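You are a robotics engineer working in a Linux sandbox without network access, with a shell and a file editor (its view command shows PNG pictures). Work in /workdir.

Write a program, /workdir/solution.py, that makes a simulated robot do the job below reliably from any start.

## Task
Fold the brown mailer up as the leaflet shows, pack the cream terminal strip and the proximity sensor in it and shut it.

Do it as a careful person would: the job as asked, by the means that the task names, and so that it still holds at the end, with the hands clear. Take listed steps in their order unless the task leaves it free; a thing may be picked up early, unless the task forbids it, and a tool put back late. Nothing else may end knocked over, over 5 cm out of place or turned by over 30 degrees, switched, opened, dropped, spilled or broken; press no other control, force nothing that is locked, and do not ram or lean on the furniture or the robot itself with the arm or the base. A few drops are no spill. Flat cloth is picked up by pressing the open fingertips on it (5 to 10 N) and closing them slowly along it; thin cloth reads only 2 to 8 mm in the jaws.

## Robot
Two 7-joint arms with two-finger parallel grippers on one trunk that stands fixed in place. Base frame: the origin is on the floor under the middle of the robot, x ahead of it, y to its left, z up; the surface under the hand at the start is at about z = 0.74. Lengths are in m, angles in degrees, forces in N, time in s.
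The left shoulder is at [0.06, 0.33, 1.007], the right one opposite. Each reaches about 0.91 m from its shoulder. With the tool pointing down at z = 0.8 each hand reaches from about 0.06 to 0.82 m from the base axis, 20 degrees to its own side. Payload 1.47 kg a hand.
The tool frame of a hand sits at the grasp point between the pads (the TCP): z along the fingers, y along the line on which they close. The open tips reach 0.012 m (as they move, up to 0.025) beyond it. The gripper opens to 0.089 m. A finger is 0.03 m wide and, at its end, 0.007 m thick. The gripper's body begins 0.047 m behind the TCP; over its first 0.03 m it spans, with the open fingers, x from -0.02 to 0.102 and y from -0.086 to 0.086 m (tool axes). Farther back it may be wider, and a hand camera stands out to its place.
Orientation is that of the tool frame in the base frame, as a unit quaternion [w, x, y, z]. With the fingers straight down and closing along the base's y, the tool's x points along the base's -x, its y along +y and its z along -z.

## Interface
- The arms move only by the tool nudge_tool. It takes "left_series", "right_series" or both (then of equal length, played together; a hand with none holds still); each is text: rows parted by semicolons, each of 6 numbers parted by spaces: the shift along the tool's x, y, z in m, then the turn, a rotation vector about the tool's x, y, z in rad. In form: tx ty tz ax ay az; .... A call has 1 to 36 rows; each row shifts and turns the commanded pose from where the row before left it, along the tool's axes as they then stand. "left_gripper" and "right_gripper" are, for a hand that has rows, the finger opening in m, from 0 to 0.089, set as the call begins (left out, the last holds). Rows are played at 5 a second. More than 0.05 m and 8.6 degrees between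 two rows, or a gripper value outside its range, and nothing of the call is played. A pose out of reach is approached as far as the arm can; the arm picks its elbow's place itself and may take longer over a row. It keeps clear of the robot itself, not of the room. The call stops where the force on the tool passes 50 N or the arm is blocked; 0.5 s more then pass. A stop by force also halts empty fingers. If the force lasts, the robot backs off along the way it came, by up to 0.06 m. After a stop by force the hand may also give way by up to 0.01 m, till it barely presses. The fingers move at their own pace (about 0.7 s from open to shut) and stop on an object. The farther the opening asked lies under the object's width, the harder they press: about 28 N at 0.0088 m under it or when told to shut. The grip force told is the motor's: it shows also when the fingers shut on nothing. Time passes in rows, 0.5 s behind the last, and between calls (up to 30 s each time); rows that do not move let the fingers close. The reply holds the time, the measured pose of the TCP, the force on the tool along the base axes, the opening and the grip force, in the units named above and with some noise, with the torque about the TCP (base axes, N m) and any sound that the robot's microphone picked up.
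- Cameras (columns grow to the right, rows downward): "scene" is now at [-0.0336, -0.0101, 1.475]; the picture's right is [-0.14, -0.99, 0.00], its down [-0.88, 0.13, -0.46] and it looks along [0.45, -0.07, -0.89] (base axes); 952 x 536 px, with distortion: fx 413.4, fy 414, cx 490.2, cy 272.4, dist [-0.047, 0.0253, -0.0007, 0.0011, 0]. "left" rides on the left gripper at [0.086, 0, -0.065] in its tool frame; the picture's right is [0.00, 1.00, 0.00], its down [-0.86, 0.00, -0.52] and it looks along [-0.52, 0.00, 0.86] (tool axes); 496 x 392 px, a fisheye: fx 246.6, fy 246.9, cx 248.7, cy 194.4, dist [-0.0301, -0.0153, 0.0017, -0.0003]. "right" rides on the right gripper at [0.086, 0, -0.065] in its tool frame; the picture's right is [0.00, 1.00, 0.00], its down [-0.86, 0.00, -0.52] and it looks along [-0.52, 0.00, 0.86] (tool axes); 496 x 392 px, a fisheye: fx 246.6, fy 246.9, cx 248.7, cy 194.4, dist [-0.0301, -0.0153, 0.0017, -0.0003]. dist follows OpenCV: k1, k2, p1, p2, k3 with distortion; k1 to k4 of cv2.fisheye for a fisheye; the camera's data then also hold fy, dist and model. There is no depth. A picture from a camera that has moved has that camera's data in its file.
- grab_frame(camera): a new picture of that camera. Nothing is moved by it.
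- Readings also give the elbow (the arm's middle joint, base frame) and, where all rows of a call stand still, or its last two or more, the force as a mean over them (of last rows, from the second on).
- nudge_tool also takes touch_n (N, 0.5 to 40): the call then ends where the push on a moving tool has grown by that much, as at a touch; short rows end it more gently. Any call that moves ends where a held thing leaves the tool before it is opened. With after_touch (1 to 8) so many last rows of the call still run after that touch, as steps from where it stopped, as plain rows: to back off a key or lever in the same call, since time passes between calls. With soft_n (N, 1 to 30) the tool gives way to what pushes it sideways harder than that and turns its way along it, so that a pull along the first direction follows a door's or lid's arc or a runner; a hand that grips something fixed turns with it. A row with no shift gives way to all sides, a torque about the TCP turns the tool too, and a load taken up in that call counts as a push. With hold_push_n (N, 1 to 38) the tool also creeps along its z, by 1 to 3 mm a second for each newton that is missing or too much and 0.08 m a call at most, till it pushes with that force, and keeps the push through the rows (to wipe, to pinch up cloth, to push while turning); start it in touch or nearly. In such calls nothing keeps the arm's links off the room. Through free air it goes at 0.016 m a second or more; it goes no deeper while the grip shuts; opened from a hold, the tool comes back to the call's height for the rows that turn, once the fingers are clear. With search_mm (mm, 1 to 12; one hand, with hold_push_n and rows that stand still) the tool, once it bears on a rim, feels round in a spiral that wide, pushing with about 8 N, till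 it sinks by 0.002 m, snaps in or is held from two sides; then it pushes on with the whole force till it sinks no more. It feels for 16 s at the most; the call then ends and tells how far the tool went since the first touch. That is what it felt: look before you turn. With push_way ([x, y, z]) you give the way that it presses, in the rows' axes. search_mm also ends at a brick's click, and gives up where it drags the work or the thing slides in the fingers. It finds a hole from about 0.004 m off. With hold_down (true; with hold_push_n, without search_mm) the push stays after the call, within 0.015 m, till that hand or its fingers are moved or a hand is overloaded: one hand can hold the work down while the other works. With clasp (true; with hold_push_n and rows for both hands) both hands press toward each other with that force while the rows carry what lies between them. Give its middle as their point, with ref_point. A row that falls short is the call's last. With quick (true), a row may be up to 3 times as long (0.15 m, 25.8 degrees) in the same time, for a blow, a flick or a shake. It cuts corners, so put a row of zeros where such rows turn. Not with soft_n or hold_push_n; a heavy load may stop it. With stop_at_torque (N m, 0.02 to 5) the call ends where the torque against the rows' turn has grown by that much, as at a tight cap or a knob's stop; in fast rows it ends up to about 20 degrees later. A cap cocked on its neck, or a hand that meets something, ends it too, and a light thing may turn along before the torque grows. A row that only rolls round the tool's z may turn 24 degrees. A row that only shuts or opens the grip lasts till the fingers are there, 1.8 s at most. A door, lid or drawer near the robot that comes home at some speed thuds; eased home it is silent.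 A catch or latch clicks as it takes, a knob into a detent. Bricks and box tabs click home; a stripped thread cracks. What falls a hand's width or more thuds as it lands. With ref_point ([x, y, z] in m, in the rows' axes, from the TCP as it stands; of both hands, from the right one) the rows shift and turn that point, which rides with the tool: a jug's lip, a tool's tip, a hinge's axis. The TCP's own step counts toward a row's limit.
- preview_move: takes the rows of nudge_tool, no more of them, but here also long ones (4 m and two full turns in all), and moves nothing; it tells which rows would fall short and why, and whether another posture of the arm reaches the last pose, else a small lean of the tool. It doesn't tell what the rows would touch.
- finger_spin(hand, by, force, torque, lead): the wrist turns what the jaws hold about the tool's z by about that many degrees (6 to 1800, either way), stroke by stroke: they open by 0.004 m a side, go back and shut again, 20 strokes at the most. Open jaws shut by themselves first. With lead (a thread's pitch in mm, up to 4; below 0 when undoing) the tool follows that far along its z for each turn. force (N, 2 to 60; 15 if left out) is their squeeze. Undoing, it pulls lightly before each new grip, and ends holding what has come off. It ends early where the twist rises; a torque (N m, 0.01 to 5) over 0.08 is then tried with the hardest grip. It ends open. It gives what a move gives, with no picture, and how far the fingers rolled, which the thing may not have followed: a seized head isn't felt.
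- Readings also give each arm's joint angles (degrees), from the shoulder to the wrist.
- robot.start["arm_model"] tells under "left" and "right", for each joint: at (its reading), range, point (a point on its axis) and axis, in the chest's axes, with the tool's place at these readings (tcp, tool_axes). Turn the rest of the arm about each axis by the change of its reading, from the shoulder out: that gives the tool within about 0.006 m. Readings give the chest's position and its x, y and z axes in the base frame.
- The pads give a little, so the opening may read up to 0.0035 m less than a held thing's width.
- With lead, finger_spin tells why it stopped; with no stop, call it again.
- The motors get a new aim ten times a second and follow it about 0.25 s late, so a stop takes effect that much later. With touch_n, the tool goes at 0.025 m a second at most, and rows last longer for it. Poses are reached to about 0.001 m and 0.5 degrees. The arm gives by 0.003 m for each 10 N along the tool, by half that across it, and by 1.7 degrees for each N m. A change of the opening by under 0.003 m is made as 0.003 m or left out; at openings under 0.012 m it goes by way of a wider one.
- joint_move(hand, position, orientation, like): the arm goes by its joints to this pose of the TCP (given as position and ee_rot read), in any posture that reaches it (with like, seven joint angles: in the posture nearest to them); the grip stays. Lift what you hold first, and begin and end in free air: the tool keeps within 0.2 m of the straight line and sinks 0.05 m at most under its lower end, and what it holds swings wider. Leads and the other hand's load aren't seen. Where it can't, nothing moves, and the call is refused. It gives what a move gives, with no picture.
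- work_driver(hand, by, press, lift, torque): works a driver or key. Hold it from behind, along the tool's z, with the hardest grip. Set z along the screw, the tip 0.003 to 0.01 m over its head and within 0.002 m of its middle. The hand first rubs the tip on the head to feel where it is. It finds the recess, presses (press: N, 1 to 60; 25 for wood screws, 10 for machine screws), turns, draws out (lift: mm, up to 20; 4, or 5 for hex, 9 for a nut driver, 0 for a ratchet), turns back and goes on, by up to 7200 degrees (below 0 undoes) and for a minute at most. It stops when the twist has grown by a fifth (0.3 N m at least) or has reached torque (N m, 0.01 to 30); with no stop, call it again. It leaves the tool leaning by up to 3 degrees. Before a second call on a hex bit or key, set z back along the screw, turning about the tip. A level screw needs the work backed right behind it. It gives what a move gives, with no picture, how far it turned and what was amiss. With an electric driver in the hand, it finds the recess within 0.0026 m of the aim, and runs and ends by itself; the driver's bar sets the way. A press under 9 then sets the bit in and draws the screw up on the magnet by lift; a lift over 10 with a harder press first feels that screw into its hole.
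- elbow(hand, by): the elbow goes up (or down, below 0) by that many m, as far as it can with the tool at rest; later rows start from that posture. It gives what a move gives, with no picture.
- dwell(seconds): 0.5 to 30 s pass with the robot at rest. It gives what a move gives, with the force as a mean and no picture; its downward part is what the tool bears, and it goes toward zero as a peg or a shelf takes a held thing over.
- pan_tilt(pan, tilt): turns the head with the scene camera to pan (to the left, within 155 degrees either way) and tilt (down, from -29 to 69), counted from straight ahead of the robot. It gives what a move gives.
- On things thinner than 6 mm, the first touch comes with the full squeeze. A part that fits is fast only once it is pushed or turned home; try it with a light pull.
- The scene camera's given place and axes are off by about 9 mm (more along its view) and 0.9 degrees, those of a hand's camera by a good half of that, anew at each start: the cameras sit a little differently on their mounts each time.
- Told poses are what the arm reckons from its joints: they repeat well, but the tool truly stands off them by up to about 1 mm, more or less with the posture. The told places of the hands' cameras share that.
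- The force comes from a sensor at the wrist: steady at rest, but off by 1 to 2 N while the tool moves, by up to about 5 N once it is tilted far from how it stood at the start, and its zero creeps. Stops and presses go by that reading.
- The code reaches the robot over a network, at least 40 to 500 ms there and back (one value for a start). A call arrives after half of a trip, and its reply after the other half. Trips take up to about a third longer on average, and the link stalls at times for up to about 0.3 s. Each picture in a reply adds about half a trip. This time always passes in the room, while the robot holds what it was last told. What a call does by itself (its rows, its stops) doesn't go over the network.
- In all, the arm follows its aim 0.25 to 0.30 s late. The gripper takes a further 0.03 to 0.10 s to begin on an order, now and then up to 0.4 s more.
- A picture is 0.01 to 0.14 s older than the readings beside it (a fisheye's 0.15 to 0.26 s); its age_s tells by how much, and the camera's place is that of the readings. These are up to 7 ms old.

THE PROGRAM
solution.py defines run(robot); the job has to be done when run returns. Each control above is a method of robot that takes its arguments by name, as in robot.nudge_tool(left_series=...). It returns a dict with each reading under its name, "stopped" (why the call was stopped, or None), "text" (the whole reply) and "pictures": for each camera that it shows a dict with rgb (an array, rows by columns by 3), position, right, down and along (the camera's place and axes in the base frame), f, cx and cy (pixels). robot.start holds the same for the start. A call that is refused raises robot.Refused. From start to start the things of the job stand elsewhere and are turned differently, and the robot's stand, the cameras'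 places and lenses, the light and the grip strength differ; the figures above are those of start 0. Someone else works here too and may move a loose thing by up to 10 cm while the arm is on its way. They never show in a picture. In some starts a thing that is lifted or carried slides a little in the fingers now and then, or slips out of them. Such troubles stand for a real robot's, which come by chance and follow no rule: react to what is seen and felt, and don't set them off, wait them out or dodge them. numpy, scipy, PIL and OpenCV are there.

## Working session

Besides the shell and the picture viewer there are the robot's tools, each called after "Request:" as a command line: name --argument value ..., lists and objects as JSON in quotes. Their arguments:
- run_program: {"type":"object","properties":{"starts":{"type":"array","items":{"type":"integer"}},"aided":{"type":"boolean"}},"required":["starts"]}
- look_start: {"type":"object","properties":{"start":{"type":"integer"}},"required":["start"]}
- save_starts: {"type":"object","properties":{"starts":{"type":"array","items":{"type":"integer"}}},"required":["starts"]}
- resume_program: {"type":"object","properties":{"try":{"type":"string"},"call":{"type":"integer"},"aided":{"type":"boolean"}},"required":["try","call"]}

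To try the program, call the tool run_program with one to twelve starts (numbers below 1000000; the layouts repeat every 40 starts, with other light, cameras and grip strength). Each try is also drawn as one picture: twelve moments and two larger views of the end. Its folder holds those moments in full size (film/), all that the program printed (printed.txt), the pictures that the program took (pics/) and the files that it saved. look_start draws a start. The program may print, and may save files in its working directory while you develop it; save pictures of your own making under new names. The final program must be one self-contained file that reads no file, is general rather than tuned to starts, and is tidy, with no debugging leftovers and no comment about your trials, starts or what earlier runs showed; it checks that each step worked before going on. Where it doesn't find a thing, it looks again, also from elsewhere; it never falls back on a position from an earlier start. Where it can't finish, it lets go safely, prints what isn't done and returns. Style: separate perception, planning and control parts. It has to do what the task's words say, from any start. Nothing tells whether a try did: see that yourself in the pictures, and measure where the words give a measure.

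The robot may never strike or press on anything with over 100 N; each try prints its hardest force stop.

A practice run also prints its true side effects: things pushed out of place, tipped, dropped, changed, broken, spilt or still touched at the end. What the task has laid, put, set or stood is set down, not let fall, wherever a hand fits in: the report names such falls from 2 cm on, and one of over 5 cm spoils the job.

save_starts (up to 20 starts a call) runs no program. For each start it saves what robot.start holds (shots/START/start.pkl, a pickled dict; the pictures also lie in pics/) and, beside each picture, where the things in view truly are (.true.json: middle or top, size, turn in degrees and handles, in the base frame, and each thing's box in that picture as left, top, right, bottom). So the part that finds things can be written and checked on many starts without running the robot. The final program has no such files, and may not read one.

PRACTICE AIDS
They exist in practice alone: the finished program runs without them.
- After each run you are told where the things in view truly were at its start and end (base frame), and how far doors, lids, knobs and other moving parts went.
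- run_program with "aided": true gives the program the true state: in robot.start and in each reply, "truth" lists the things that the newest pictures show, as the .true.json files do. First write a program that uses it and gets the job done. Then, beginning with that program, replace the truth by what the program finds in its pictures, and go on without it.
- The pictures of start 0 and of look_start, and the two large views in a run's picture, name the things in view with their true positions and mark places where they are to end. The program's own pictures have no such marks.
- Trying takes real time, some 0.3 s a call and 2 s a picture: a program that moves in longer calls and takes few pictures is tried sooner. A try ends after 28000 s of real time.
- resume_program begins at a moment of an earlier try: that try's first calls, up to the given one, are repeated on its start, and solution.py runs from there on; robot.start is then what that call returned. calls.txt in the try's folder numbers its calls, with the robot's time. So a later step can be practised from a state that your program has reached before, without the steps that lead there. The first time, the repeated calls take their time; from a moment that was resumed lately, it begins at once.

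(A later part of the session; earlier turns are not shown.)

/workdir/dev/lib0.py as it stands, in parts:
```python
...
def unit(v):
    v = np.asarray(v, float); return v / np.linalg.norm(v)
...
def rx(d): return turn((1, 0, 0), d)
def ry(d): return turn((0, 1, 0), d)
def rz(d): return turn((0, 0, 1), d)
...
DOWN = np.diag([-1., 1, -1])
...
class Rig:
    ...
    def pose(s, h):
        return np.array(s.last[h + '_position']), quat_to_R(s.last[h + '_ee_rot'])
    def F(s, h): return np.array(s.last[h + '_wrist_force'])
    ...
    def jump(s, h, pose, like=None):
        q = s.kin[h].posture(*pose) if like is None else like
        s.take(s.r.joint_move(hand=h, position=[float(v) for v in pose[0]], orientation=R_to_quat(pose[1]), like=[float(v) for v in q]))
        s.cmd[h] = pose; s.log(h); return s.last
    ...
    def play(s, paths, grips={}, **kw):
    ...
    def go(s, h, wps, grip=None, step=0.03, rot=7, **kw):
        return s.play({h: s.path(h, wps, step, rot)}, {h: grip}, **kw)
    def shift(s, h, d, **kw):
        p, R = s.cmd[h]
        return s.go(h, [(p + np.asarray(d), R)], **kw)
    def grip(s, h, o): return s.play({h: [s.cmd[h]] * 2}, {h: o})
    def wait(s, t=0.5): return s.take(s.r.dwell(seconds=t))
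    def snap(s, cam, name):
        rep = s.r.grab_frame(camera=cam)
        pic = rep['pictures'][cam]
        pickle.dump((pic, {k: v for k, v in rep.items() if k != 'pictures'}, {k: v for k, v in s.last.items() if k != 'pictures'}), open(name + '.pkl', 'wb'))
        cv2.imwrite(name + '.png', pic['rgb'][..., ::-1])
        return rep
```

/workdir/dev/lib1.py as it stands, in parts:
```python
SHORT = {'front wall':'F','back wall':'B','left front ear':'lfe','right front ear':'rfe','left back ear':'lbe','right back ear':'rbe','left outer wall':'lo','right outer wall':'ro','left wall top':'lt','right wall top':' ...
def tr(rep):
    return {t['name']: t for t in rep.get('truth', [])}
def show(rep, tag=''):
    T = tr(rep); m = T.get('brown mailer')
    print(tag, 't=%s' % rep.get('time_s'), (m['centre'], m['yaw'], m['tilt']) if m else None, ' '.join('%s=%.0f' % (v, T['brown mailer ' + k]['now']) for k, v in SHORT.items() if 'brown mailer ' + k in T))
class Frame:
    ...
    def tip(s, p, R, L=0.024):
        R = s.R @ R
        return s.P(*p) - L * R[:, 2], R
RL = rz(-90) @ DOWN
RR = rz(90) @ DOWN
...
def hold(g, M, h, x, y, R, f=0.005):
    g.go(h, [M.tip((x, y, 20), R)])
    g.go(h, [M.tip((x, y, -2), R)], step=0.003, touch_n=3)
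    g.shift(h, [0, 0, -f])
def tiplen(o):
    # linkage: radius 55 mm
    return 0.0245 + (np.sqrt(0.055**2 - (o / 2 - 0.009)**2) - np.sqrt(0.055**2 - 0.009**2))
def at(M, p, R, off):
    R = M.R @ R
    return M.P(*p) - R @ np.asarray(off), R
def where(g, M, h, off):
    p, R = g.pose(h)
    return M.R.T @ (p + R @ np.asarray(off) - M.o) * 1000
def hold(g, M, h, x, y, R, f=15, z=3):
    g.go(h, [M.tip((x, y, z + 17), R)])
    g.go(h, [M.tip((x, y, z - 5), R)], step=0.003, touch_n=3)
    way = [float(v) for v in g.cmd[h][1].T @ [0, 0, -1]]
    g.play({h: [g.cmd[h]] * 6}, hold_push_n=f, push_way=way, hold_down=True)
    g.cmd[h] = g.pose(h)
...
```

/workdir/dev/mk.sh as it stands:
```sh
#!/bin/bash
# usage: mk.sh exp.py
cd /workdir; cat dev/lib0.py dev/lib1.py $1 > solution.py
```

View /workdir/v/leafs.png

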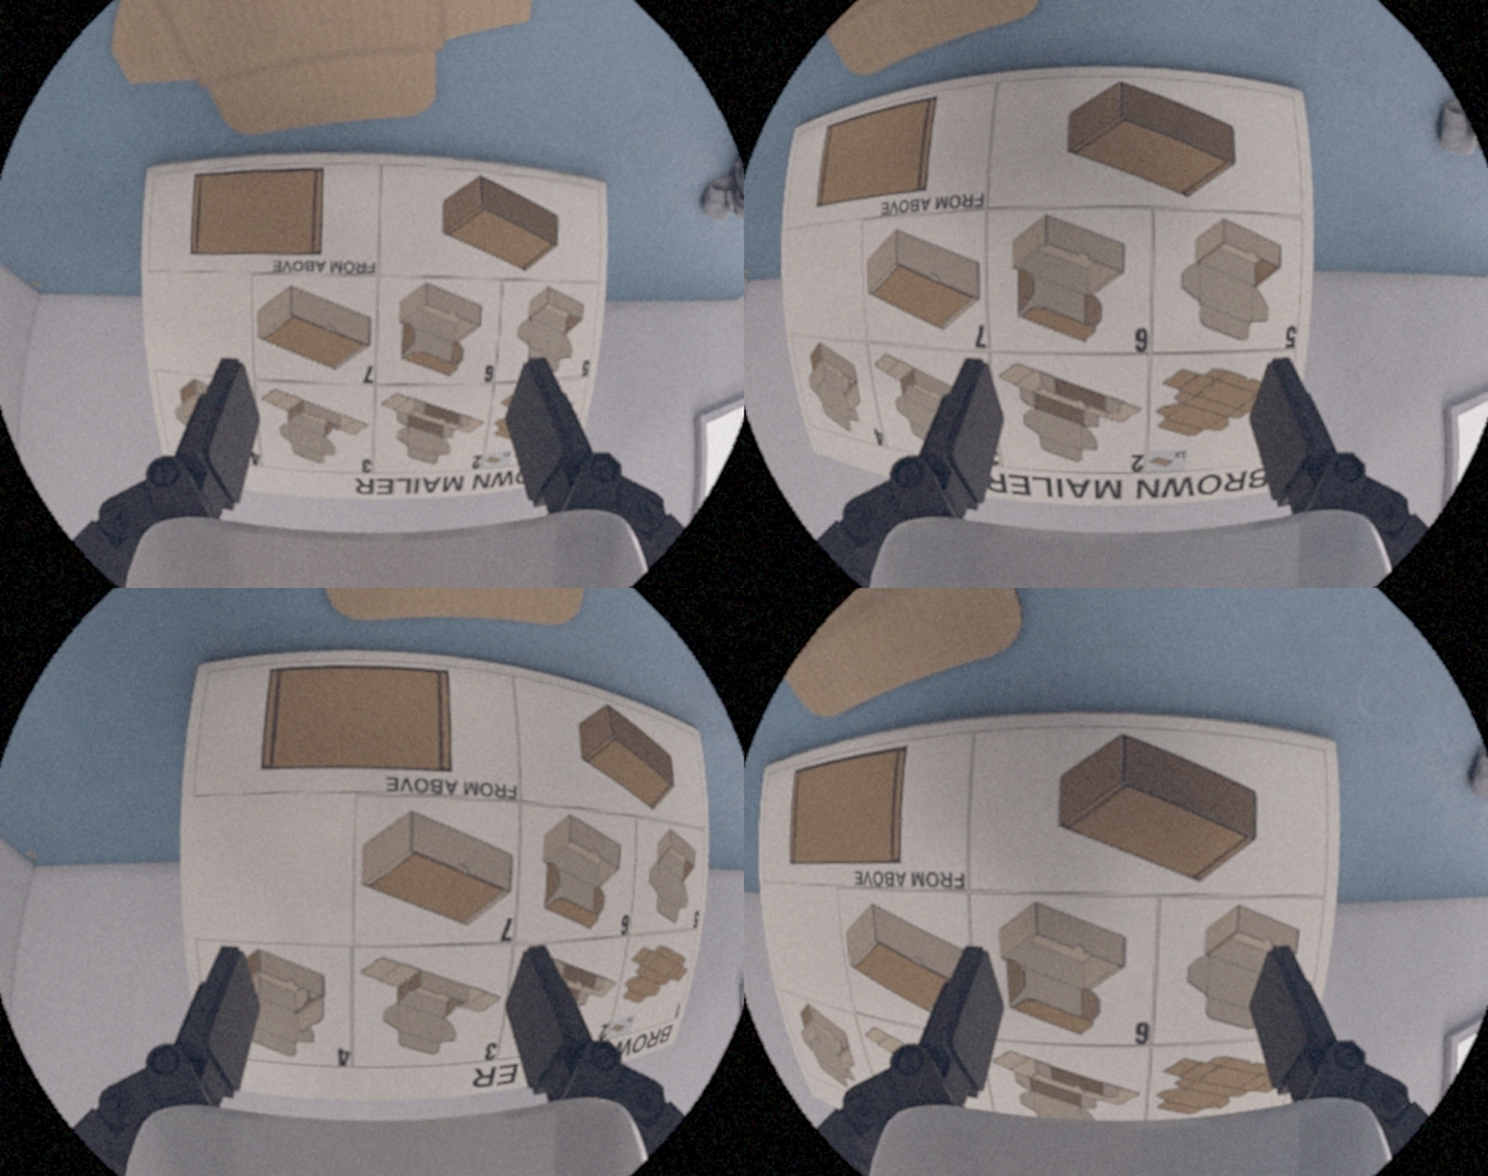

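```bash
cd /workdir; cat runs/017_start6/printed.txt; echo; cat runs/012_start6/printed.txt | cut -c1-170 | tail -40
```

```text
1.0876684145588733
3.5 [-115.5    4.9] [-0.7  0.2] [-0.2  1.2 23.4] 0.386 F 0.0 rel 3.4
    [-113.1    4.1] [-0.1  0.2] [ 0.   1.2 23.5] 0.386 F -0.0 rel 2.6
3 [-115.6    3.9] [-0.2  0. ] [ 0.   0.8 22.6] 0.386 F -0.0 rel 2.4
    [-113.1    4. ] [-0.4 -0.1] [-0.1  1.  23.1] 0.386 F -0.0 rel 2.5
2.5 [-115.4    3.8] [-0.2  0.1] [-0.3  0.9 23. ] 0.386 F -0.0 rel 2.3
    [-112.9    4.1] [-0.7  0.8] [-0.3  1.4 23.4] 0.386 F -0.0 rel 2.6
2 [-115.9    3.6] [-1.2  2.3] [-0.4  0.9 22.9] 0.386 F -0.0 rel 2.1
    [-114.1    3.8] [-2.1  2.9] [-0.2  0.9 22.8] 0.386 F -0.0 rel 2.3
1.5 [-116.3    3.3] [-2.2  2.9] [-0.2  0.7 22.7] 0.386 F -0.0 rel 1.8
    [-113.7    3.7] [-2.8  4.1] [-0.1  0.7 22.8] 0.386 F -0.0 rel 2.2
(3.5, 16) [-116.9    1. ] [-8.3  3.6] [ 0.1  0.8 22.4] 0.386 F -0.0 rel -0.5
    [-114.9    8.7] [-7.4 -0.5] [ 1.5  0.5 21.6] 0.387 F 6.8 rel -0.0
(3.5, 8) [-116.5    1.4] [-8.1  4.7] [ 1.7  0.4 21.7] 0.387 F -0.0 rel -0.1
    [-114.7    8.9] [-7.4 -1.1] [ 1.9  0.5 21.5] 0.388 F 6.9 rel 0.0
(3.5, 4) [-116.7    0.9] [-8.6  5.1] [ 2.   0.5 21.5] 0.388 F 0.0 rel -0.6
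    [-114.8    8.8] [-8.  -1.1] [ 2.1  0.5 21.8] 0.389 F 7.2 rel -0.3
(5.5, 8) [-116.5    0.9] [-11.4   7.4] [ 2.2  0.4 21.2] 0.389 F -0.0 rel -0.6
    [-113.1    7.9] [-8.4 -0.9] [ 2.1  1.6 21.5] 0.392 F 6.4 rel -0.4
(5.5, 4) [-116.4    1.1] [-10.8   5.4] [ 2.2  1.3 21.6] 0.392 F -0.0 rel -0.4
    [-109.3   11.2] [-0.2  0. ] [ 2.6  1.2 21.8] 0.393 F -0.0 rel 9.7
(5.5, 2) [-116.6    0.8] [-12.    7.2] [ 2.5  1.3 21.6] 0.393 F -0.0 rel -0.7
    [-114.2    8.2] [-8.9 -1.3] [ 2.4  1.8 21.7] 0.395 F 6.4 rel -0.1

z0 1.16675595319915
[-114.2  -20.7    0.6] [-8.7 -0.6  5.3] [-5.9  6.3 33.2] 0.39 0 F -0.0 0.0515
[-112.9  -21.2    2.8] [-7.9 -0.1  0.3] [-5.7  5.8 34.2] 0.391 0 F 2.0 0.0512
[-111.4  -21.7    5.7] [-9.1 -1.4 -0.3] [-3.8  5.6 33.2] 0.392 0 F 4.6 0.0515
[-110.   -22.1    9.6] [-10.2  -1.1  -0.8] [-3.   5.5 34.4] 0.393 0 F 8.2 0.0515
[-109.1  -22.1   13.8] [-10.   -0.7  -0.9] [-3.2  5.7 34.3] 0.393 0 F 12.0 0.0515
[-107.8  -22.    18. ] [-9.  -0.6 -1.6] [-2.6  5.4 33.8] 0.394 0 F 15.9 0.0515
[-106.1  -22.2   22.6] [-10.7  -0.9  -0.4] [-2.7  5.4 34. ] 0.394 0 F 20.4 0.0515
[-104.1  -22.4   26.9] [-8.5 -1.  -0.3] [-2.5  5.  33.9] 0.394 0 F 24.7 0.0515
[-101.5  -22.4   31.9] [-10.   -2.5   2.2] [-2.3  5.2 33.7] 0.394 0 F 29.6 0.0515
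[-126.1  -21.7   27.9] [-0.2  0.1  0.2] [-2.5  5.2 33.9] 0.394 0 F 9.0 0.05
[-125.8  -21.6   28. ] [-0.1  0.   0.2] [-2.5  5.1 34. ] 0.394 0 F 9.0 0.05
```

```bash
cd /workdir; cat > /tmp/l.py <<'E'
import json,glob,numpy as np
for n in range(40):
    f=glob.glob('shots/%d/pics/*scene*.true.json'%n)[0]
    T={t['name']:t for t in json.load(open(f))['things']}
    m=T.get('brown mailer')
    if not m: print(n,None); continue
    a=np.radians(m['yaw']+90); c,s=np.cos(a),np.sin(a)
    def rel(k):
        if k not in T: return '   -   '
        d=np.array(T[k]['centre'][:2])-m['centre'][:2]
        return '(%4d,%4d,%4d)'%(1000*(c*d[0]+s*d[1]),1000*(-s*d[0]+c*d[1]),T[k]['yaw']-m['yaw']-90)
    print(n,m['centre'][:2],m['yaw']+90,rel('cream terminal strip'),rel('proximity sensor'),end=' | ' if n%2==0 else '\n')
E
python3 /tmp/l.py
```

```text
0 [0.33, 0.032] 13.0 (  95, 262, 137) ( -30,-344,-111) | 1 [0.361, -0.122] -21.0 (-134, 298, 184) (  93,-286, -47)
2 [0.376, -0.091] 26.0 ( 170, 349, 118) (-155,-239,-109) | 3 [0.388, -0.078] 11.0 (  50, 364,  35) ( -66,-329, -77)
4 [0.568, -0.058] 1.0 (  46, 393,-149) (  46,-293, -98) | 5 [0.374, -0.154] 7.0 (  46, 386,  74) ( -58,-281, -93)
6 [0.385, -0.051] -3.0 ( -18, 356, -73) (   9,-321,-104) | 7 [0.429, -0.163] -3.0 ( -42, 320,-166) ( -16,-328, -77)
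8 [0.312, -0.092] -9.0 (  20, 315, -93) ( 109,-310, -52) | 9 [0.347, -0.18] -16.0 ( -67, 325, -72) (  95,-274, -52)
10 [0.419, -0.051] 28.0 ( 183, 300,-151) (-143,-330,-144) | 11 [0.305, 0.019] -5.0 (   7, 311,  56) (  76,-298, -71)
12 [0.48, -0.134] -22.0 (-188, 344,  75) (  75,-300, -84) | 13 [0.374, -0.197] 13.0 (  69, 361,-101) ( -66,-223,-103)
14 [0.487, -0.087] 11.0 (  38, 380, -11) ( -80,-309, -88) | 15 [0.362, 0.035] 10.0 (  66, 306, 103) ( -77,-327,-109)
16 [0.595, 0.032] 18.0 ( 132, 303,  27) ( -66,-297, -89) | 17 [0.355, -0.159] -19.0 (-104, 341, 154) ( 117,-293, -99)
18 [0.469, -0.058] 3.0 (  75, 395, 121) (  31,-300,-102) | 19 [0.425, -0.171] -24.0 (-166, 379,-139) (  94,-239, -85)
20 [0.375, -0.201] -36.0 (-265, 344, 169) ( 118,-226, -66) | 21 [0.427, -0.158] -18.0 ( -96, 322, 197) (  88,-277, -65)
22 [0.408, -0.049] -6.0 ( -21, 390,  43) (  33,-316,-120) | 23 [0.381, 0.003] -3.0 ( -39, 384,-161) (   0,-314,-112)
24 [0.457, -0.058] -4.0 (  -7, 320, 149) (  36,-325, -94) | 25 [0.43, -0.07] 2.0 (  61, 368, -94) (  20,-260, -92)
26 [0.374, -0.082] 24.0 ( 230, 367,-199) ( -63,-281, -95) | 27 [0.364, -0.103] 5.0 (   7, 369, 102) ( -54,-313, -71)
28 [0.372, -0.046] 20.0 ( 104, 300, -21) (-113,-302,-126) | 29 [0.575, -0.038] -7.0 ( -25, 342, -36) (  51,-292, -69)
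30 [0.458, -0.246] 25.0 ( 185, 418, -76) (-104,-214,-101) | 31 [0.552, -0.003] 6.0 ( 113, 330,  -4) (  42,-329,-123)
32 [0.348, -0.097] 20.0 ( 101, 293, -94) (-102,-252,-101) | 33 [0.414, -0.132] 17.0 ( 131, 310, -38) ( -33,-310,-113)
34 [0.356, -0.031] -17.0 (-115, 308,  66) ( 105,-301, -96) | 35 [0.315, -0.008] -14.0 ( -52, 338,   5) ( 142,-287, -72)
36 [0.381, -0.082] 28.0 ( 166, 271, -29) (-119,-287, -93) | 37 [0.429, -0.071] -4.0 ( -28, 432, -50) (  25,-300, -91)
38 [0.418, -0.062] 11.0 ( 103, 315,-138) ( -23,-294, -88) | 39 [0.456, -0.056] 14.0 (  84, 343,  16) ( -70,-314,-131)
```

```bash
cd /workdir; cat > dev/e.py <<'E'

def run(robot):
    g = Rig(robot); M = Frame(robot.start)
    g.quiet = True
    o = 0.04
    g.grip('left', 0); g.grip('right', o)
    g.jump('left', M.tip((85, 30, 150), RL))
    g.jump('right', M.tip((-140, -10, 120), DOWN))
    hold(g, M, 'left', 85, 0, RL, 25)
    off = [-0.015, 0, tiplen(o)]
    robot.grab_frame(camera='scene')
    def sh(tag=''): 
        r = g.last; T = tr(r); p = where(g, M, 'right', off); m = T['brown mailer']
        a = T['brown mailer front wall']['now']; b = T['brown mailer back wall']['now']
        e = np.array([56.5, 1.5]) + 113 * np.array([-np.cos(np.radians(b)), np.sin(np.radians(b))]) + 61 * np.array([-np.cos(np.radians(a + b)), np.sin(np.radians(a + b))])
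        print(tag, p[[0, 2]], g.F('right')[[0, 2]], g.F('left'), m['centre'][0], m['tilt'], 'F', a, 'B', b, 'rel', p[[0, 2]] - e)
    y = 0
    W = ry(1) @ DOWN
    g.go('right', [at(M, (-123, y, 12), W, off)])
    r = g.go('right', [at(M, (-123, y, -5), W, off)], step=0.002, touch_n=2)
    z0 = where(g, M, 'right', off)[2]; print(z0)
    pre = 3
    g.go('right', [at(M, (-121, y, z0 + .3), W, off)])
    g.go('right', [at(M, (-117.3 + pre, y, z0 + .3), W, off)], step=0.001); sh()
    def pt(a):
        r = 173.8 - pre - min(a, 20) / 20
        return at(M, (56.5 - r * np.cos(np.radians(a)), y, z0 + .3 + r * np.sin(np.radians(a))), ry(min(a, 20)) @ W, off)
    for a0, a1, n in ((0, 3, 6), (3, 10, 6), (10, 20, 6), (20, 30, 6), (30, 40, 6), (40, 55, 8)):
        g.play({'right': [pt(a) for a in np.linspace(a0, a1, n + 1)[1:]]}); sh(a1)
    g.play({'right': [pt(a) for a in np.linspace(55, 40, 6)[1:]]}); sh()
    g.shift('right', [-0.02, 0, 0]); sh()
    show(robot.grab_frame(camera='scene'))
E
dev/mk.sh dev/e.py
```

```text
(no output)
```

Request:
run_program --starts '[6]' --aided true

```text
start 6: the program ran to its end; ended at 43 s after 24 calls; force stops 0; side effects: spares box back is still touched; picture: runs/018_start6/film.png
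truly, at the start (base frame, m): brown mailer middle [0.385, -0.051, 0.741], turned -93.0 degrees; cream terminal strip middle [0.385, 0.306, 0.748], turned -76.0 degrees; brown mailer inside top [0.389, -0.051, 0.743], turned -93.0 degrees; proximity sensor middle [0.378, -0.373, 0.752], turned -107.0 degrees; brown mailer left wall top middle [0.392, 0.109, 0.741], turned to 0.0 degrees (shut 90.0, open 0.0); brown mailer left outer wall middle [0.391, 0.074, 0.741], turned to -0.0 degrees (shut 90.0, open 0.0); brown mailer left inner wall middle [0.394, 0.143, 0.741], turned to 0.0 degrees (shut 90.0, open 0.0); brown mailer left front ear middle [0.304, 0.068, 0.741], turned to -0.0 degrees (shut 90.0, open 0.0); brown mailer left back ear middle [0.477, 0.06, 0.741], turned to 0.0 degrees (shut 90.0, open 0.0); brown mailer right inner wall middle [0.376, -0.245, 0.741], turned to 0.0 degrees (shut 90.0, open 0.0); brown mailer right wall top middle [0.378, -0.211, 0.741], turned to 0.0 degrees (shut 90.0, open 0.0); brown mailer right outer wall middle [0.379, -0.176, 0.741], turned to -0.0 degrees (shut 90.0, open 0.0); brown mailer right back ear middle [0.466, -0.17, 0.741], turned to 0.0 degrees (shut 90.0, open 0.0); brown mailer right front ear middle [0.293, -0.162, 0.741], turned to -0.0 degrees (shut 90.0, open 0.0); brown mailer front wall middle [0.297, -0.047, 0.741], turned to 0.0 degrees (shut 90.0, open 0.0); brown mailer back wall middle [0.473, -0.055, 0.741], turned to -0.0 degrees (shut 90.0, open 0.0)
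truly, at the end (base frame, m): brown mailer middle [0.387, -0.053, 0.742], turned -93.0 degrees; cream terminal strip middle [0.385, 0.306, 0.748], turned -76.0 degrees; brown mailer inside top [0.391, -0.053, 0.743], turned -93.0 degrees; proximity sensor middle [0.378, -0.373, 0.752], turned -107.0 degrees; brown mailer back wall middle [0.475, -0.057, 0.741], turned to -0.0 degrees (shut 90.0, open 0.0); brown mailer lid middle [0.561, -0.061, 0.742], turned to 0.0 degrees (shut 90.0, open 0.0); brown mailer front wall middle [0.299, -0.049, 0.742], turned to 1.1 degrees (shut 90.0, open 0.0); brown mailer left back ear middle [0.479, 0.058, 0.742], turned to 0.0 degrees (shut 90.0, open 0.0); brown mailer right back ear middle [0.468, -0.172, 0.742], turned to 0.0 degrees (shut 90.0, open 0.0); brown mailer left lid wing middle [0.566, 0.044, 0.742], turned to 0.0 degrees (shut 90.0, open 0.0); brown mailer right lid wing middle [0.557, -0.166, 0.742], turned to 0.0 degrees (shut 90.0, open 0.0); brown mailer left front ear middle [0.306, 0.066, 0.742], turned to -0.0 degrees (shut 90.0, open 0.0); brown mailer right front ear middle [0.295, -0.164, 0.742], turned to -0.0 degrees (shut 90.0, open 0.0); brown mailer left outer wall middle [0.393, 0.072, 0.742], turned to 0.6 degrees (shut 90.0, open 0.0); brown mailer right outer wall middle [0.381, -0.178, 0.742], turned to 0.6 degrees (shut 90.0, open 0.0); brown mailer tuck flap middle [0.644, -0.065, 0.742], turned to -0.0 degrees (shut 90.0, open 0.0)
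truly, parts that move: brown mailer left wall top turns from 90 (shut) to 0 (open) degrees: 0 at the start, 0 to 0 on the way, -0 at the end; brown mailer left outer wall turns from 90 (shut) to 0 (open) degrees: -0 at the start, -0 to 0.6 on the way, 0.6 at the end; brown mailer left inner wall turns from 90 (shut) to 0 (open) degrees: 0 at the start, 0 to 0 on the way, 0 at the end; brown mailer left front ear turns from 90 (shut) to 0 (open) degrees: -0 at the start, -0 to -0 on the way, -0 at the end; brown mailer left back ear turns from 90 (shut) to 0 (open) degrees: 0 at the start, 0 to 0 on the way, 0 at the end; brown mailer right inner wall turns from 90 (shut) to 0 (open) degrees: 0 at the start, 0 to 0 on the way, 0 at the end; brown mailer right wall top turns from 90 (shut) to 0 (open) degrees: 0 at the start, 0 to 0 on the way, -0 at the end; brown mailer right outer wall turns from 90 (shut) to 0 (open) degrees: -0 at the start, -0 to 0.6 on the way, 0.6 at the end
0.5027042402416804
 [-116.8    0.8] [-3.5  1. ] [-2.5  2.1 24.4] 0.387 0 F -0.0 B -0.0 rel [ 0.7 -0.7]
3 [-116.6    8.9] [-3.5 -0.1] [-2.2  2.3 24.5] 0.387 2 F 0.8 B 2.4 rel [ 0.7 -0.8]
10 [-112.1   30.1] [ 0.1 -0.2] [-2.3  2.2 25. ] 0.387 0 F 1.1 B -0.0 rel [ 5.4 27.5]
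   ! right hand out of reach, approached as far as the arm can: row 5 (row 5: the arm would meet the other arm; short by 0.005 m and 1.0 degrees)
   ! the right wrist leant on something, up to 6 N
20 [-106.5   49.6] [ 0.2 -0.2] [-4.5 -0.5 25.7] 0.387 0 F 1.1 B -0.0 rel [11.  46.9]
   ! right hand out of reach, approached as far as the arm can: row 6 (row 6: the arm would meet the other arm; short by 0.005 m and 0.0 degrees)
   ! the right wrist leant on something, up to 7 N
30 [-99.6  70.7] [ 0.1 -0.4] [-3.3 -0.8 23.9] 0.387 0 F 1.1 B -0.0 rel [17.9 68. ]
   ! right hand out of reach, approached as far as the arm can: row 1 (row 1: the arm would meet the other arm; short by 0.005 m and 0.0 degrees)
   ! the left wrist leant on something, up to 7 N
40 [-99.5  70.7] [ 0.2 -0.2] [-3.5 -1.  23.9] 0.387 0 F 1.1 B -0.0 rel [18. 68.]
   ! right hand out of reach, approached as far as the arm can: row 1 (row 1: the arm would meet the other arm; short by 0.006 m and 0.0 degrees)
   ! the left wrist leant on something, up to 7 N
55 [-99.6  70.7] [ 0.2 -0.6] [-3.4 -0.8 24.1] 0.387 0 F 1.1 B -0.0 rel [17.9 68. ]
   ! the right wrist leant on something, up to 13 N
 [-130.1   39.5] [0.3 0. ] [-0.7  1.6 23.7] 0.387 0 F 1.1 B -0.0 rel [-12.6  36.8]
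 [-148.7   38.6] [ 0.4 -0.5] [-0.5  1.8 23.8] 0.387 0 F 1.1 B -0.0 rel [-31.2  35.9]
 t=None ([0.387, -0.053, 0.742], -93.0, 0) F=1 B=-0 lfe=-0 rfe=-0 lbe=0 rbe=0 lo=1 ro=1 lid=0 lw=0 rw=0 tuck=-0
```

```bash
cd /workdir; cat > dev/e.py <<'E'

def run(robot):
    g = Rig(robot); M = Frame(robot.start)
    g.quiet = True
    o = 0.04
    g.grip('left', 0); g.grip('right', o)
    HL = rx(-30) @ RL
    g.jump('left', M.tip((85, 60, 150), HL))
    g.jump('right', M.tip((-140, -10, 120), DOWN))
    hold(g, M, 'left', 85, 12, HL, 25)
    robot.grab_frame(camera='scene')
    def sh(tag=''): 
        r = g.last; T = tr(r); p = where(g, M, 'right', off); m = T['brown mailer']
        a = T['brown mailer front wall']['now']; b = T['brown mailer back wall']['now']
        e = np.array([56.5, 1.5]) + 113 * np.array([-np.cos(np.radians(b)), np.sin(np.radians(b))]) + 61 * np.array([-np.cos(np.radians(a + b)), np.sin(np.radians(a + b))])
        print(tag, p[[0, 2]], g.F('right')[[0, 2]], g.F('left'), m['centre'][0], 'F', a, 'B', b, 'rel', p[[0, 2]] - e)
    y = 0
    for W, off in ((ry(1) @ DOWN, [-0.015, 0, tiplen(o)]), (ry(-5) @ RR, [0, o / 2, tiplen(o)])):
        g.shift('right', [0, 0, .05])
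        g.jump('right', at(M, (-125, y, 60), W, off))
        g.go('right', [at(M, (-123, y, 12), W, off)])
        r = g.go('right', [at(M, (-123, y, -5), W, off)], step=0.002, touch_n=2)
        z0 = where(g, M, 'right', off)[2]; print(z0)
        way = [float(v) for v in W.T @ [1, 0, 0]]
        for N, n in ((4, 10), (6, 10), (6, 5), (8, 10), (8, 5), (11, 10)):
            M = Frame(g.last)
            g.go('right', [at(M, (-121, y, z0 + .3), W, off)])
            g.go('right', [at(M, (-116, y, z0 + .3), W, off)], step=0.002)
            g.play({'right': [g.cmd['right']] * 4}, hold_push_n=N, push_way=way); sh((N, n))
            p, R = g.cmd['right']
            g.play({'right': [(p + M.R @ [z * z / 300, 0, z] / 1000, R) for z in np.linspace(0, 30, n + 1)[1:]]}, hold_push_n=N, push_way=way); sh('    ')
            g.cmd['right'] = g.pose('right')
            g.shift('right', [-0.012, 0, -0.015])
E
dev/mk.sh dev/e.py
```

```text
(no output)
```

Request:
run_program --starts '[6]' --aided true

```text
start 6: the program ran to its end; ended at 127 s after 79 calls; force stops 0; side effects: spares box back is still touched; picture: runs/019_start6/film.png
truly, at the start (base frame, m): brown mailer middle [0.385, -0.051, 0.741], turned -93.0 degrees; cream terminal strip middle [0.385, 0.306, 0.748], turned -76.0 degrees; brown mailer inside top [0.389, -0.051, 0.743], turned -93.0 degrees; proximity sensor middle [0.378, -0.373, 0.752], turned -107.0 degrees; brown mailer left wall top middle [0.392, 0.109, 0.741], turned to 0.0 degrees (shut 90.0, open 0.0); brown mailer left outer wall middle [0.391, 0.074, 0.741], turned to -0.0 degrees (shut 90.0, open 0.0); brown mailer left inner wall middle [0.394, 0.143, 0.741], turned to 0.0 degrees (shut 90.0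, open 0.0); brown mailer left front ear middle [0.304, 0.068, 0.741], turned to -0.0 degrees (shut 90.0, open 0.0); brown mailer left back ear middle [0.477, 0.06, 0.741], turned to 0.0 degrees (shut 90.0, open 0.0); brown mailer right inner wall middle [0.376, -0.245, 0.741], turned to 0.0 degrees (shut 90.0, open 0.0); brown mailer right wall top middle [0.378, -0.211, 0.741], turned to 0.0 degrees (shut 90.0, open 0.0); brown mailer right outer wall middle [0.379, -0.176, 0.741], turned to -0.0 degrees (shut 90.0, open 0.0); brown mailer right back ear middle [0.466, -0.17, 0.741], turned to 0.0 degrees (shut 90.0, open 0.0); brown mailer right front ear middle [0.293, -0.162, 0.741], turned to -0.0 degrees (shut 90.0, open 0.0); brown mailer front wall middle [0.297, -0.047, 0.741], turned to 0.0 degrees (shut 90.0, open 0.0); brown mailer back wall middle [0.473, -0.055, 0.741], turned to -0.0 degrees (shut 90.0, open 0.0)
truly, at the end (base frame, m): brown mailer middle [0.389, -0.053, 0.742], turned -92.0 degrees; cream terminal strip middle [0.385, 0.306, 0.748], turned -76.0 degrees; brown mailer inside top [0.393, -0.054, 0.743], turned -92.0 degrees; proximity sensor middle [0.378, -0.373, 0.752], turned -107.0 degrees; brown mailer back wall middle [0.477, -0.056, 0.741], turned to -0.0 degrees (shut 90.0, open 0.0); brown mailer front wall middle [0.301, -0.05, 0.742], turned to -0.0 degrees (shut 90.0, open 0.0); brown mailer left back ear middle [0.479, 0.058, 0.742], turned to 0.0 degrees (shut 90.0, open 0.0); brown mailer lid middle [0.563, -0.06, 0.741], turned to 0.0 degrees (shut 90.0, open 0.0); brown mailer right front ear middle [0.298, -0.165, 0.742], turned to 0.0 degrees (shut 90.0, open 0.0); brown mailer left lid wing middle [0.567, 0.046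, 0.742], turned to 0.1 degrees (shut 90.0, open 0.0); brown mailer left front ear middle [0.306, 0.065, 0.742], turned to 0.0 degrees (shut 90.0, open 0.0); brown mailer left outer wall middle [0.393, 0.072, 0.742], turned to 0.3 degrees (shut 90.0, open 0.0); brown mailer right back ear middle [0.471, -0.171, 0.742], turned to 0.0 degrees (shut 90.0, open 0.0); brown mailer right outer wall middle [0.384, -0.178, 0.742], turned to 0.3 degrees (shut 90.0, open 0.0); brown mailer right lid wing middle [0.56, -0.165, 0.742], turned to 0.1 degrees (shut 90.0, open 0.0); brown mailer left wall top middle [0.394, 0.106, 0.742], turned to -0.0 degrees (shut 90.0, open 0.0)
truly, parts that move: brown mailer left wall top turns from 90 (shut) to 0 (open) degrees: 0 at the start, 0 to 0 on the way, -0 at the end; brown mailer left outer wall turns from 90 (shut) to 0 (open) degrees: -0 at the start, -0 to 1.6 on the way, 0.3 at the end; brown mailer left inner wall turns from 90 (shut) to 0 (open) degrees: 0 at the start, 0 to 0 on the way, -0 at the end; brown mailer left front ear turns from 90 (shut) to 0 (open) degrees: -0 at the start, -0 to -0 on the way, 0 at the end; brown mailer left back ear turns from 90 (shut) to 0 (open) degrees: 0 at the start, 0 to 0 on the way, 0 at the end; brown mailer right inner wall turns from 90 (shut) to 0 (open) degrees: 0 at the start, 0 to 0 on the way, 0 at the end; brown mailer right wall top turns from 90 (shut) to 0 (open) degrees: 0 at the start, 0 to 0 on the way, 0 at the end; brown mailer right outer wall turns from 90 (shut) to 0 (open) degrees: -0 at the start, -0 to 1.5 on the way, 0.3 at the end
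0.6339997187033708
(4, 10) [-118.6    0.8] [-4.3  1.1] [-2.   1.1 24.7] 0.387 F -0.0 B -0.0 rel [-1.1 -0.7]
     [-116.2   30. ] [-3.4 -0.4] [-1.6  1.1 24.8] 0.388 F 3.1 B 8.3 rel [-1.1  0.1]
(6, 10) [-118.5    1. ] [-6.2  1.7] [-1.4  1.  24.7] 0.387 F -0.0 B -0.0 rel [-1.  -0.5]
     [-116.   31.] [-4.8 -0.4] [-1.3  0.7 24.9] 0.388 F 3.3 B 8.6 rel [-1.1  0.1]
(6, 5) [-118.6    0.8] [-4.7  0.6] [-1.1  0.5 24.7] 0.387 F -0.0 B -0.0 rel [-1.1 -0.7]
     [-115.8   30.4] [-4.  -0.5] [-1.   0.6 24.5] 0.388 F 3.2 B 8.6 rel [-0.9 -0.5]
(8, 10) [-118.3    1. ] [-7.5  2.5] [-0.9  0.7 24.4] 0.387 F -0.0 B -0.0 rel [-0.8 -0.5]
     [-115.5   29.9] [-8.1  0.2] [-0.5  0.4 24.2] 0.388 F 3.7 B 8.1 rel [-0.4  0. ]
(8, 5) [-106.     3.5] [-2.   2.7] [-0.9  0.7 24.2] 0.388 F -0.0 B -0.0 rel [11.5  2. ]
     [-89.   32.6] [-0.3 -0.1] [-1.   1.  24.8] 0.388 F -0.0 B -0.0 rel [28.5 31.1]
(11, 10) [-119.     0.8] [-10.    4.1] [-0.1  0.3 24. ] 0.388 F -0.1 B 0.0 rel [-1.5 -0.6]
     [-115.9   28.5] [-10.6   0.5] [ 0.5  0.1 23.8] 0.389 F 3.7 B 7.7 rel [-0.7 -0.2]
0.935154274550487
(4, 10) [-117.5    0.9] [-4.3  0.6] [ 0.6  0.1 23.8] 0.388 F 0.5 B -0.0 rel [ 0.  -1.2]
     [-114.9   31.1] [-2.1 -0.7] [ 0.5  0.5 24.4] 0.389 F 3.2 B 8.9 rel [-0.2 -0.7]
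(6, 10) [-117.3    0.9] [-6.   0.3] [ 0.6  0.  23.7] 0.388 F 0.1 B -0.0 rel [ 0.2 -0.7]
     [-114.4   31. ] [-4.6 -0.5] [ 0.7 -0.1 23.7] 0.389 F 3.6 B 8.6 rel [ 0.5 -0.3]
(6, 5) [-117.2    1.3] [-6.  -0.3] [ 0.6  0.  23.6] 0.388 F 0.1 B 0.0 rel [ 0.3 -0.3]
     [-114.4   31.3] [-4.4 -0.4] [ 0.9  0.1 23.6] 0.389 F 3.7 B 8.6 rel [ 0.4 -0.1]
(8, 10) [-117.     1.1] [-7.5  0.2] [ 0.9  0.1 23.6] 0.388 F 0.0 B -0.0 rel [ 0.5 -0.4]
     [-114.    31.2] [-7.   0.1] [ 0.9  0.4 25. ] 0.389 F 4.3 B 8.4 rel [ 0.8 -0.2]
(8, 5) [-106.4    3.9] [-2.5  3.7] [ 0.7  0.5 25.6] 0.389 F -0.0 B -0.0 rel [11.1  2.4]
     [-89.5  32.8] [ 0.  -0.2] [ 0.6  0.5 25.3] 0.389 F -0.0 B -0.0 rel [28.  31.3]
(11, 10) [-110.3    3.5] [-3.3  5.3] [ 0.7  0.2 25.1] 0.389 F -0.0 B -0.0 rel [7.2 2. ]
     [-66.9  31.2] [-0.4  0.1] [ 0.7  0.4 25.4] 0.389 F -0.0 B -0.0 rel [50.6 29.7]
```

```bash
cd /workdir; cat > dev/lib2.py <<'E'

HAND = {1: 'left', -1: 'right'}
def OUT(s): return rz(-90 * s) @ DOWN
def cs(a): return np.cos(np.radians(a)), np.sin(np.radians(a))
def way_of(g, M, h, d): return [float(v) for v in g.cmd[h][1].T @ M.R @ unit(d)]
def ang(rep):
    T = tr(rep); return {v: T['brown mailer ' + k]['now'] for k, v in SHORT.items() if 'brown mailer ' + k in T}
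def note(g, M, tag, h=None, off=(0, 0, .0245), keys=None):
    A = ang(g.last); m = tr(g.last).get('brown mailer')
    s = '%-8s' % tag
    if h: s += ' p%s f%s' % (where(g, M, h, off), M.R.T @ g.F(h))
    if m: s += ' c%s y%.0f t%.0f' % (M.R.T @ (np.array(m['centre']) - M.o) * 1000, m['yaw'] + 90, m['tilt'])
    print(s, ' '.join('%s=%.1f' % (k, v) for k, v in A.items() if (k in keys if keys else abs(v) > 1.5)))
E
cat > dev/mk.sh <<'E'
#!/bin/bash
cd /workdir; cat dev/lib0.py dev/lib1.py dev/lib2.py "$@" > solution.py
E
cat > dev/s1.py <<'E'

def lift_base(g, M, s=1):
    A, B = HAND[s], HAND[-s]
    o = 0.04
    g.grip(B, 0); g.grip(A, o)
    H = rx(s * 20) @ ry(32) @ OUT(-s)
    W = ry(-5) @ OUT(s); off = [0, -s * o / 2, tiplen(o)]
    y = s * 26
    g.jump(B, M.tip((100, -s * 40, 130), H))
    g.jump(A, at(M, (-125, y, 100), W, off))
    hold(g, M, B, 97, s * 10, H, 25, z=8)
    note(g, M, 'held', B)
    g.go(A, [at(M, (-124, y, 12), W, off)])
    g.go(A, [at(M, (-124, y, -5), W, off)], step=0.002, touch_n=2)
    z0 = where(g, M, A, off)[2]
    g.go(A, [at(M, (-117.5, y, z0 + .3), W, off)], step=0.002)
    N = 5
    g.play({A: [g.cmd[A]] * 5}, hold_push_n=N, push_way=way_of(g, M, A, (1, 0, 0))); note(g, M, 'seat', A, off)
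    def pt(a, r=173.5):
        c, sn = cs(a); return M.R @ np.array([-r * c, 0, r * sn]) / 1000
    for a0, a1, n in ((0, 10, 10), (10, 24, 11), (24, 38, 10), (38, 52, 10), (52, 66, 10)):
        p, R = g.cmd[A]; c, sn = cs((a0 + a1) / 2 + 4)
        g.play({A: [(p + pt(a) - pt(a0), R) for a in np.linspace(a0, a1, n + 1)[1:]]}, hold_push_n=N, push_way=way_of(g, M, A, (c, 0, -sn)))
        note(g, M, 'up %d' % a1, A, off)
    p, R = g.cmd[A]; c, sn = cs(58)
    g.play({A: [(p + pt(a) - pt(66), R) for a in np.linspace(66, 46, 10)[1:]]}, hold_push_n=3, push_way=way_of(g, M, A, (c, 0, -sn))); note(g, M, 'back', A, off)
    g.cmd[A] = g.pose(A)
    g.shift(A, M.R @ [-0.02, 0, 0.005]); note(g, M, 'free', A, off)
E
cat > dev/e.py <<'E'

def run(robot):
    g = Rig(robot); M = Frame(robot.start); g.quiet = True
    s = 1; A, B = HAND[s], HAND[-s]
    lift_base(g, M, s)
    show(robot.grab_frame(camera='scene'))
    o = 0.06; W = OUT(s); off = [0, -s * o / 2, tiplen(o)]; y = s * 35
    def pt(a, depth):
        c, sn = cs(a); return at(M, (56.5 - 173.5 * c - 1.5, y, 1.5 + 173.5 * sn - depth), W, off)
    g.go(A, [pt(33, 22)], grip=o); note(g, M, 'behind', A, off)
    a0 = 33
    for a1 in (50, 70, 90, 100, 112):
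        g.play({A: [pt(a, 22 - (a - 33) / 8) for a in np.linspace(a0, a1, 8)[1:]]}); note(g, M, 'push %d' % a1, A, off); a0 = a1
    for a1 in (100, 90, 80):
        g.play({A: [pt(a, 12) for a in np.linspace(a0, a1, 4)[1:]]}); note(g, M, 'back %d' % a1, A, off); a0 = a1
    g.wait(10); note(g, M, 'later', A, off)
    g.snap('scene', 'a')
E
dev/mk.sh dev/s1.py dev/e.py
```

```text
(no output)
```

Request:
run_program --starts '[6]' --aided true

```text
start 6: the program ran to its end; ended at 78 s after 33 calls; force stops 0; side effects: spares box back is still touched; picture: runs/020_start6/film.png
truly, at the start (base frame, m): brown mailer middle [0.385, -0.051, 0.741], turned -93.0 degrees; cream terminal strip middle [0.385, 0.306, 0.748], turned -76.0 degrees; brown mailer inside top [0.389, -0.051, 0.743], turned -93.0 degrees; proximity sensor middle [0.378, -0.373, 0.752], turned -107.0 degrees; brown mailer left wall top middle [0.392, 0.109, 0.741], turned to 0.0 degrees (shut 90.0, open 0.0); brown mailer left outer wall middle [0.391, 0.074, 0.741], turned to -0.0 degrees (shut 90.0, open 0.0); brown mailer left inner wall middle [0.394, 0.143, 0.741], turned to 0.0 degrees (shut 90.0, open 0.0); brown mailer left front ear middle [0.304, 0.068, 0.741], turned to -0.0 degrees (shut 90.0, open 0.0); brown mailer left back ear middle [0.477, 0.06, 0.741], turned to 0.0 degrees (shut 90.0, open 0.0); brown mailer right inner wall middle [0.376, -0.245, 0.741], turned to 0.0 degrees (shut 90.0, open 0.0); brown mailer right wall top middle [0.378, -0.211, 0.741], turned to 0.0 degrees (shut 90.0, open 0.0); brown mailer right outer wall middle [0.379, -0.176, 0.741], turned to -0.0 degrees (shut 90.0, open 0.0); brown mailer right back ear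 middle [0.466, -0.17, 0.741], turned to 0.0 degrees (shut 90.0, open 0.0); brown mailer right front ear middle [0.293, -0.162, 0.741], turned to -0.0 degrees (shut 90.0, open 0.0); brown mailer front wall middle [0.297, -0.047, 0.741], turned to 0.0 degrees (shut 90.0, open 0.0); brown mailer back wall middle [0.473, -0.055, 0.741], turned to -0.0 degrees (shut 90.0, open 0.0)
truly, at the end (base frame, m): brown mailer middle [0.39, -0.051, 0.764], turned -93.0 degrees; cream terminal strip middle [0.385, 0.306, 0.748], turned -76.0 degrees; brown mailer inside top [0.394, -0.051, 0.764], turned -93.0 degrees; proximity sensor middle [0.378, -0.373, 0.752], turned -107.0 degrees; brown mailer back wall middle [0.474, -0.055, 0.742], turned to 23.4 degrees (shut 90.0, open 0.0); brown mailer lid middle [0.56, -0.059, 0.742], turned to 0.4 degrees (shut 90.0, open 0.0); brown mailer left back ear middle [0.477, 0.06, 0.742], turned to 0.0 degrees (shut 90.0, open 0.0); brown mailer right back ear middle [0.467, -0.17, 0.742], turned to 0.0 degrees (shut 90.0, open 0.0); brown mailer left lid wing middle [0.565, 0.046, 0.742], turned to 0.1 degrees (shut 90.0, open 0.0); brown mailer right lid wing middle [0.555, -0.164, 0.742], turned to 0.1 degrees (shut 90.0, open 0.0); brown mailer tuck flap middle [0.642, -0.062, 0.742], turned to -0.0 degrees (shut 90.0, open 0.0); brown mailer left outer wall middle [0.396, 0.074, 0.765], turned to 1.7 degrees (shut 90.0, open 0.0); brown mailer right outer wall middle [0.385, -0.176, 0.765], turned to 1.7 degrees (shut 90.0, open 0.0); brown mailer front wall middle [0.31, -0.048, 0.8], turned to 0.9 degrees (shut 90.0, open 0.0); brown mailer left wall top middle [0.398, 0.109, 0.766], turned to -0.0 degrees (shut 90.0, open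 0.0); brown mailer right wall top middle [0.384, -0.211, 0.766], turned to -0.0 degrees (shut 90.0, open 0.0)
truly, parts that move: brown mailer left wall top turns from 90 (shut) to 0 (open) degrees: 0 at the start, 0 to 0 on the way, -0 at the end; brown mailer left outer wall turns from 90 (shut) to 0 (open) degrees: -0 at the start, -0 to 2.2 on the way, 1.7 at the end; brown mailer left inner wall turns from 90 (shut) to 0 (open) degrees: 0 at the start, 0 to 0 on the way, 0 at the end; brown mailer left front ear turns from 90 (shut) to 0 (open) degrees: -0 at the start, -0 to -0 on the way, 0 at the end; brown mailer left back ear turns from 90 (shut) to 0 (open) degrees: 0 at the start, 0 to 0 on the way, 0 at the end; brown mailer right inner wall turns from 90 (shut) to 0 (open) degrees: 0 at the start, 0 to 0 on the way, 0 at the end; brown mailer right wall top turns from 90 (shut) to 0 (open) degrees: 0 at the start, 0 to 0 on the way, -0 at the end; brown mailer right outer wall turns from 90 (shut) to 0 (open) degrees: -0 at the start, -0 to 2.3 on the way, 1.7 at the end
held     p[97.8 10.6  8.6] f[-2.  -1.  25.2] c[0. 0. 2.] y-3 t0 
seat     p[-118.3   27.1    0.7] f[-5.   1.   1.2] c[0. 0. 2.] y-3 t0 
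up 10    p[-115.5   27.    28.9] f[-5.4  2.4 -0.1] c[1.  0.1 9. ] y-3 t8 F=3.7 B=8.0
up 24    p[-103.    26.7   70.7] f[-5.3  2.5  0.4] c[ 4.   0.2 22. ] y-3 t21 F=7.1 B=20.5
up 38    p[-80.6  26.8 108.1] f[-5.6  2.1  2.6] c[11.   0.6 34. ] y-3 t35 F=7.8 B=34.4
up 52    p[-50.1  26.  139.3] f[-4.   2.1  2.9] c[20.  0. 44.] y-3 t49 F=7.8 B=48.5 lo=1.8 ro=1.9
up 66    p[-13.4  25.2 161.3] f[-3.2  1.9  3.9] c[31.   0.6 52. ] y-3 t63 F=7.7 B=62.4 lo=2.2 ro=2.3
back     p[-63.6  26.4 127.8] f[ 0.3  0.1 -0.1] c[ 5.   0.3 24. ] y-3 t24 B=23.4 lo=1.7 ro=1.7
free     p[-84.1  26.6 132.7] f[0.2 0.4 0. ] c[ 5.   0.3 24. ] y-3 t24 B=23.4 lo=1.7 ro=1.7
 t=None ([0.39, -0.051, 0.764], -93.0, 24) F=1 B=23 lfe=0 rfe=0 lbe=0 rbe=0 lo=2 ro=2 lid=0 lw=0 rw=0 tuck=-0
behind   p[-90.3  35.2  74.2] f[ 0.4 -0.3  0.2] c[ 5.   0.3 24. ] y-3 t24 B=23.4 lo=1.7
push 50  p[-56.7  35.7 114.8] f[ 0.1  0.3 -0.1] c[ 5.   0.3 24. ] y-3 t24 B=23.4 lo=1.7 ro=1.7
push 70  p[ -4.3  35.4 146.5] f[ 0.2  0.7 -0.4] c[ 5.   0.3 24. ] y-3 t24 B=23.4 lo=1.7 ro=1.7
push 90  p[ 54.8  35.2 160. ] f[-0.2 -0.1 -0.3] c[ 5.   0.3 24. ] y-3 t24 B=23.4 lo=1.7 ro=1.7
push 100 p[ 85.2  35.6 158.6] f[-0.2  0.5 -0.1] c[ 5.   0.3 24. ] y-3 t24 B=23.4 lo=1.7 ro=1.7
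push 112 p[119.8  35.6 149.9] f[0.3 0.4 0.1] c[ 5.   0.3 24. ] y-3 t24 B=23.4 lo=1.7 ro=1.7
back 100 p[ 84.7  35.3 160.5] f[ 0.5  0.5 -0.2] c[ 5.   0.3 24. ] y-3 t24 B=23.4 lo=1.7 ro=1.7
back 90  p[ 54.   35.4 162.3] f[ 0.4  0.3 -0.2] c[ 5.   0.3 24. ] y-3 t24 B=23.4 lo=1.7 ro=1.7
back 80  p[ 24.   35.1 160.1] f[ 0.2 -0.1 -0.1] c[ 5.   0.3 24. ] y-3 t24 B=23.4 lo=1.7 ro=1.7
later    p[ 24.3  35.1 160.1] f[ 0.3  0.  -0.2] c[ 5.   0.3 24. ] y-3 t24 B=23.4 lo=1.7 ro=1.7
```

```bash
cd /workdir; cat runs/020_start6/calls.txt | cut -c1-110 | tail -22; cat > dev/e.py <<'E'

def run(robot):
    g = Rig(robot); g.quiet = True
    M = Frame.__new__(Frame); M.o = np.array([.385, -.051, .74]); M.R = rz(-3)
    s = 1; A, B = HAND[s], HAND[-s]
    robot.grab_frame(camera='scene')
    o = 0.06; W = ry(-10) @ OUT(s); off = [0, -s * o / 2, tiplen(o)]; y = s * 35
    def pt(a, depth=20):
        c, sn = cs(a); return at(M, (56.5 - 173.5 * c - 1.5 - depth * .17, y, 1.5 + 173.5 * sn - depth), W, off)
    def sh(t):
        a = ang(g.last); p = where(g, M, A, off); f = M.R.T @ g.F(A)
        print('%s B=%.1f F=%.1f f%s' % (t, a['B'], a['F'], f[[0, 2]]), end=' | ')
    g.go(A, [at(M, (-120, y, 130), W, off), at(M, (-120, y, 45), W, off), pt(20)], grip=o); sh('behind'); print()
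    a0 = 20
    for top, hold_s, back in ((55, 0, 22), (70, 0, 30), (70, 20, 30), (90, 0, 40), (110, 0, 50), (110, 20, 50), (110, 0, 50)):
        g.play({A: [pt(a) for a in np.linspace(a0, top, int((top - a0) / 3) + 1)[1:]]})
        if hold_s: sh(top); g.wait(hold_s)
        sh(top)
        m = (top * 2 + back) / 3
        g.play({A: [pt(a) for a in np.linspace(top, m, int((top - m) / 3) + 1)[1:]]}); sh('mid')
        g.play({A: [pt(a) for a in np.linspace(m, back, int((m - back) / 3) + 1)[1:]]}); sh('back'); a0 = back
        g.wait(5); print(ang(g.last)['B'])
    g.snap('scene', 'a')
E
dev/mk.sh dev/s1.py dev/e.py
```

```text
12 29.9 s nudge_tool
13 31.5 s nudge_tool
14 33.2 s nudge_tool
15 36.0 s nudge_tool
16 38.9 s nudge_tool
17 41.6 s nudge_tool
18 44.4 s nudge_tool
19 47.1 s nudge_tool
20 49.7 s nudge_tool
21 50.6 s nudge_tool
22 50.8 s grab_frame
23 52.2 s nudge_tool
24 54.4 s nudge_tool
25 56.5 s nudge_tool
26 58.7 s nudge_tool
27 60.8 s nudge_tool
28 63.0 s nudge_tool
29 64.5 s nudge_tool
30 65.8 s nudge_tool
31 67.3 s nudge_tool
32 78.0 s dwell
33 78.2 s grab_frame
```

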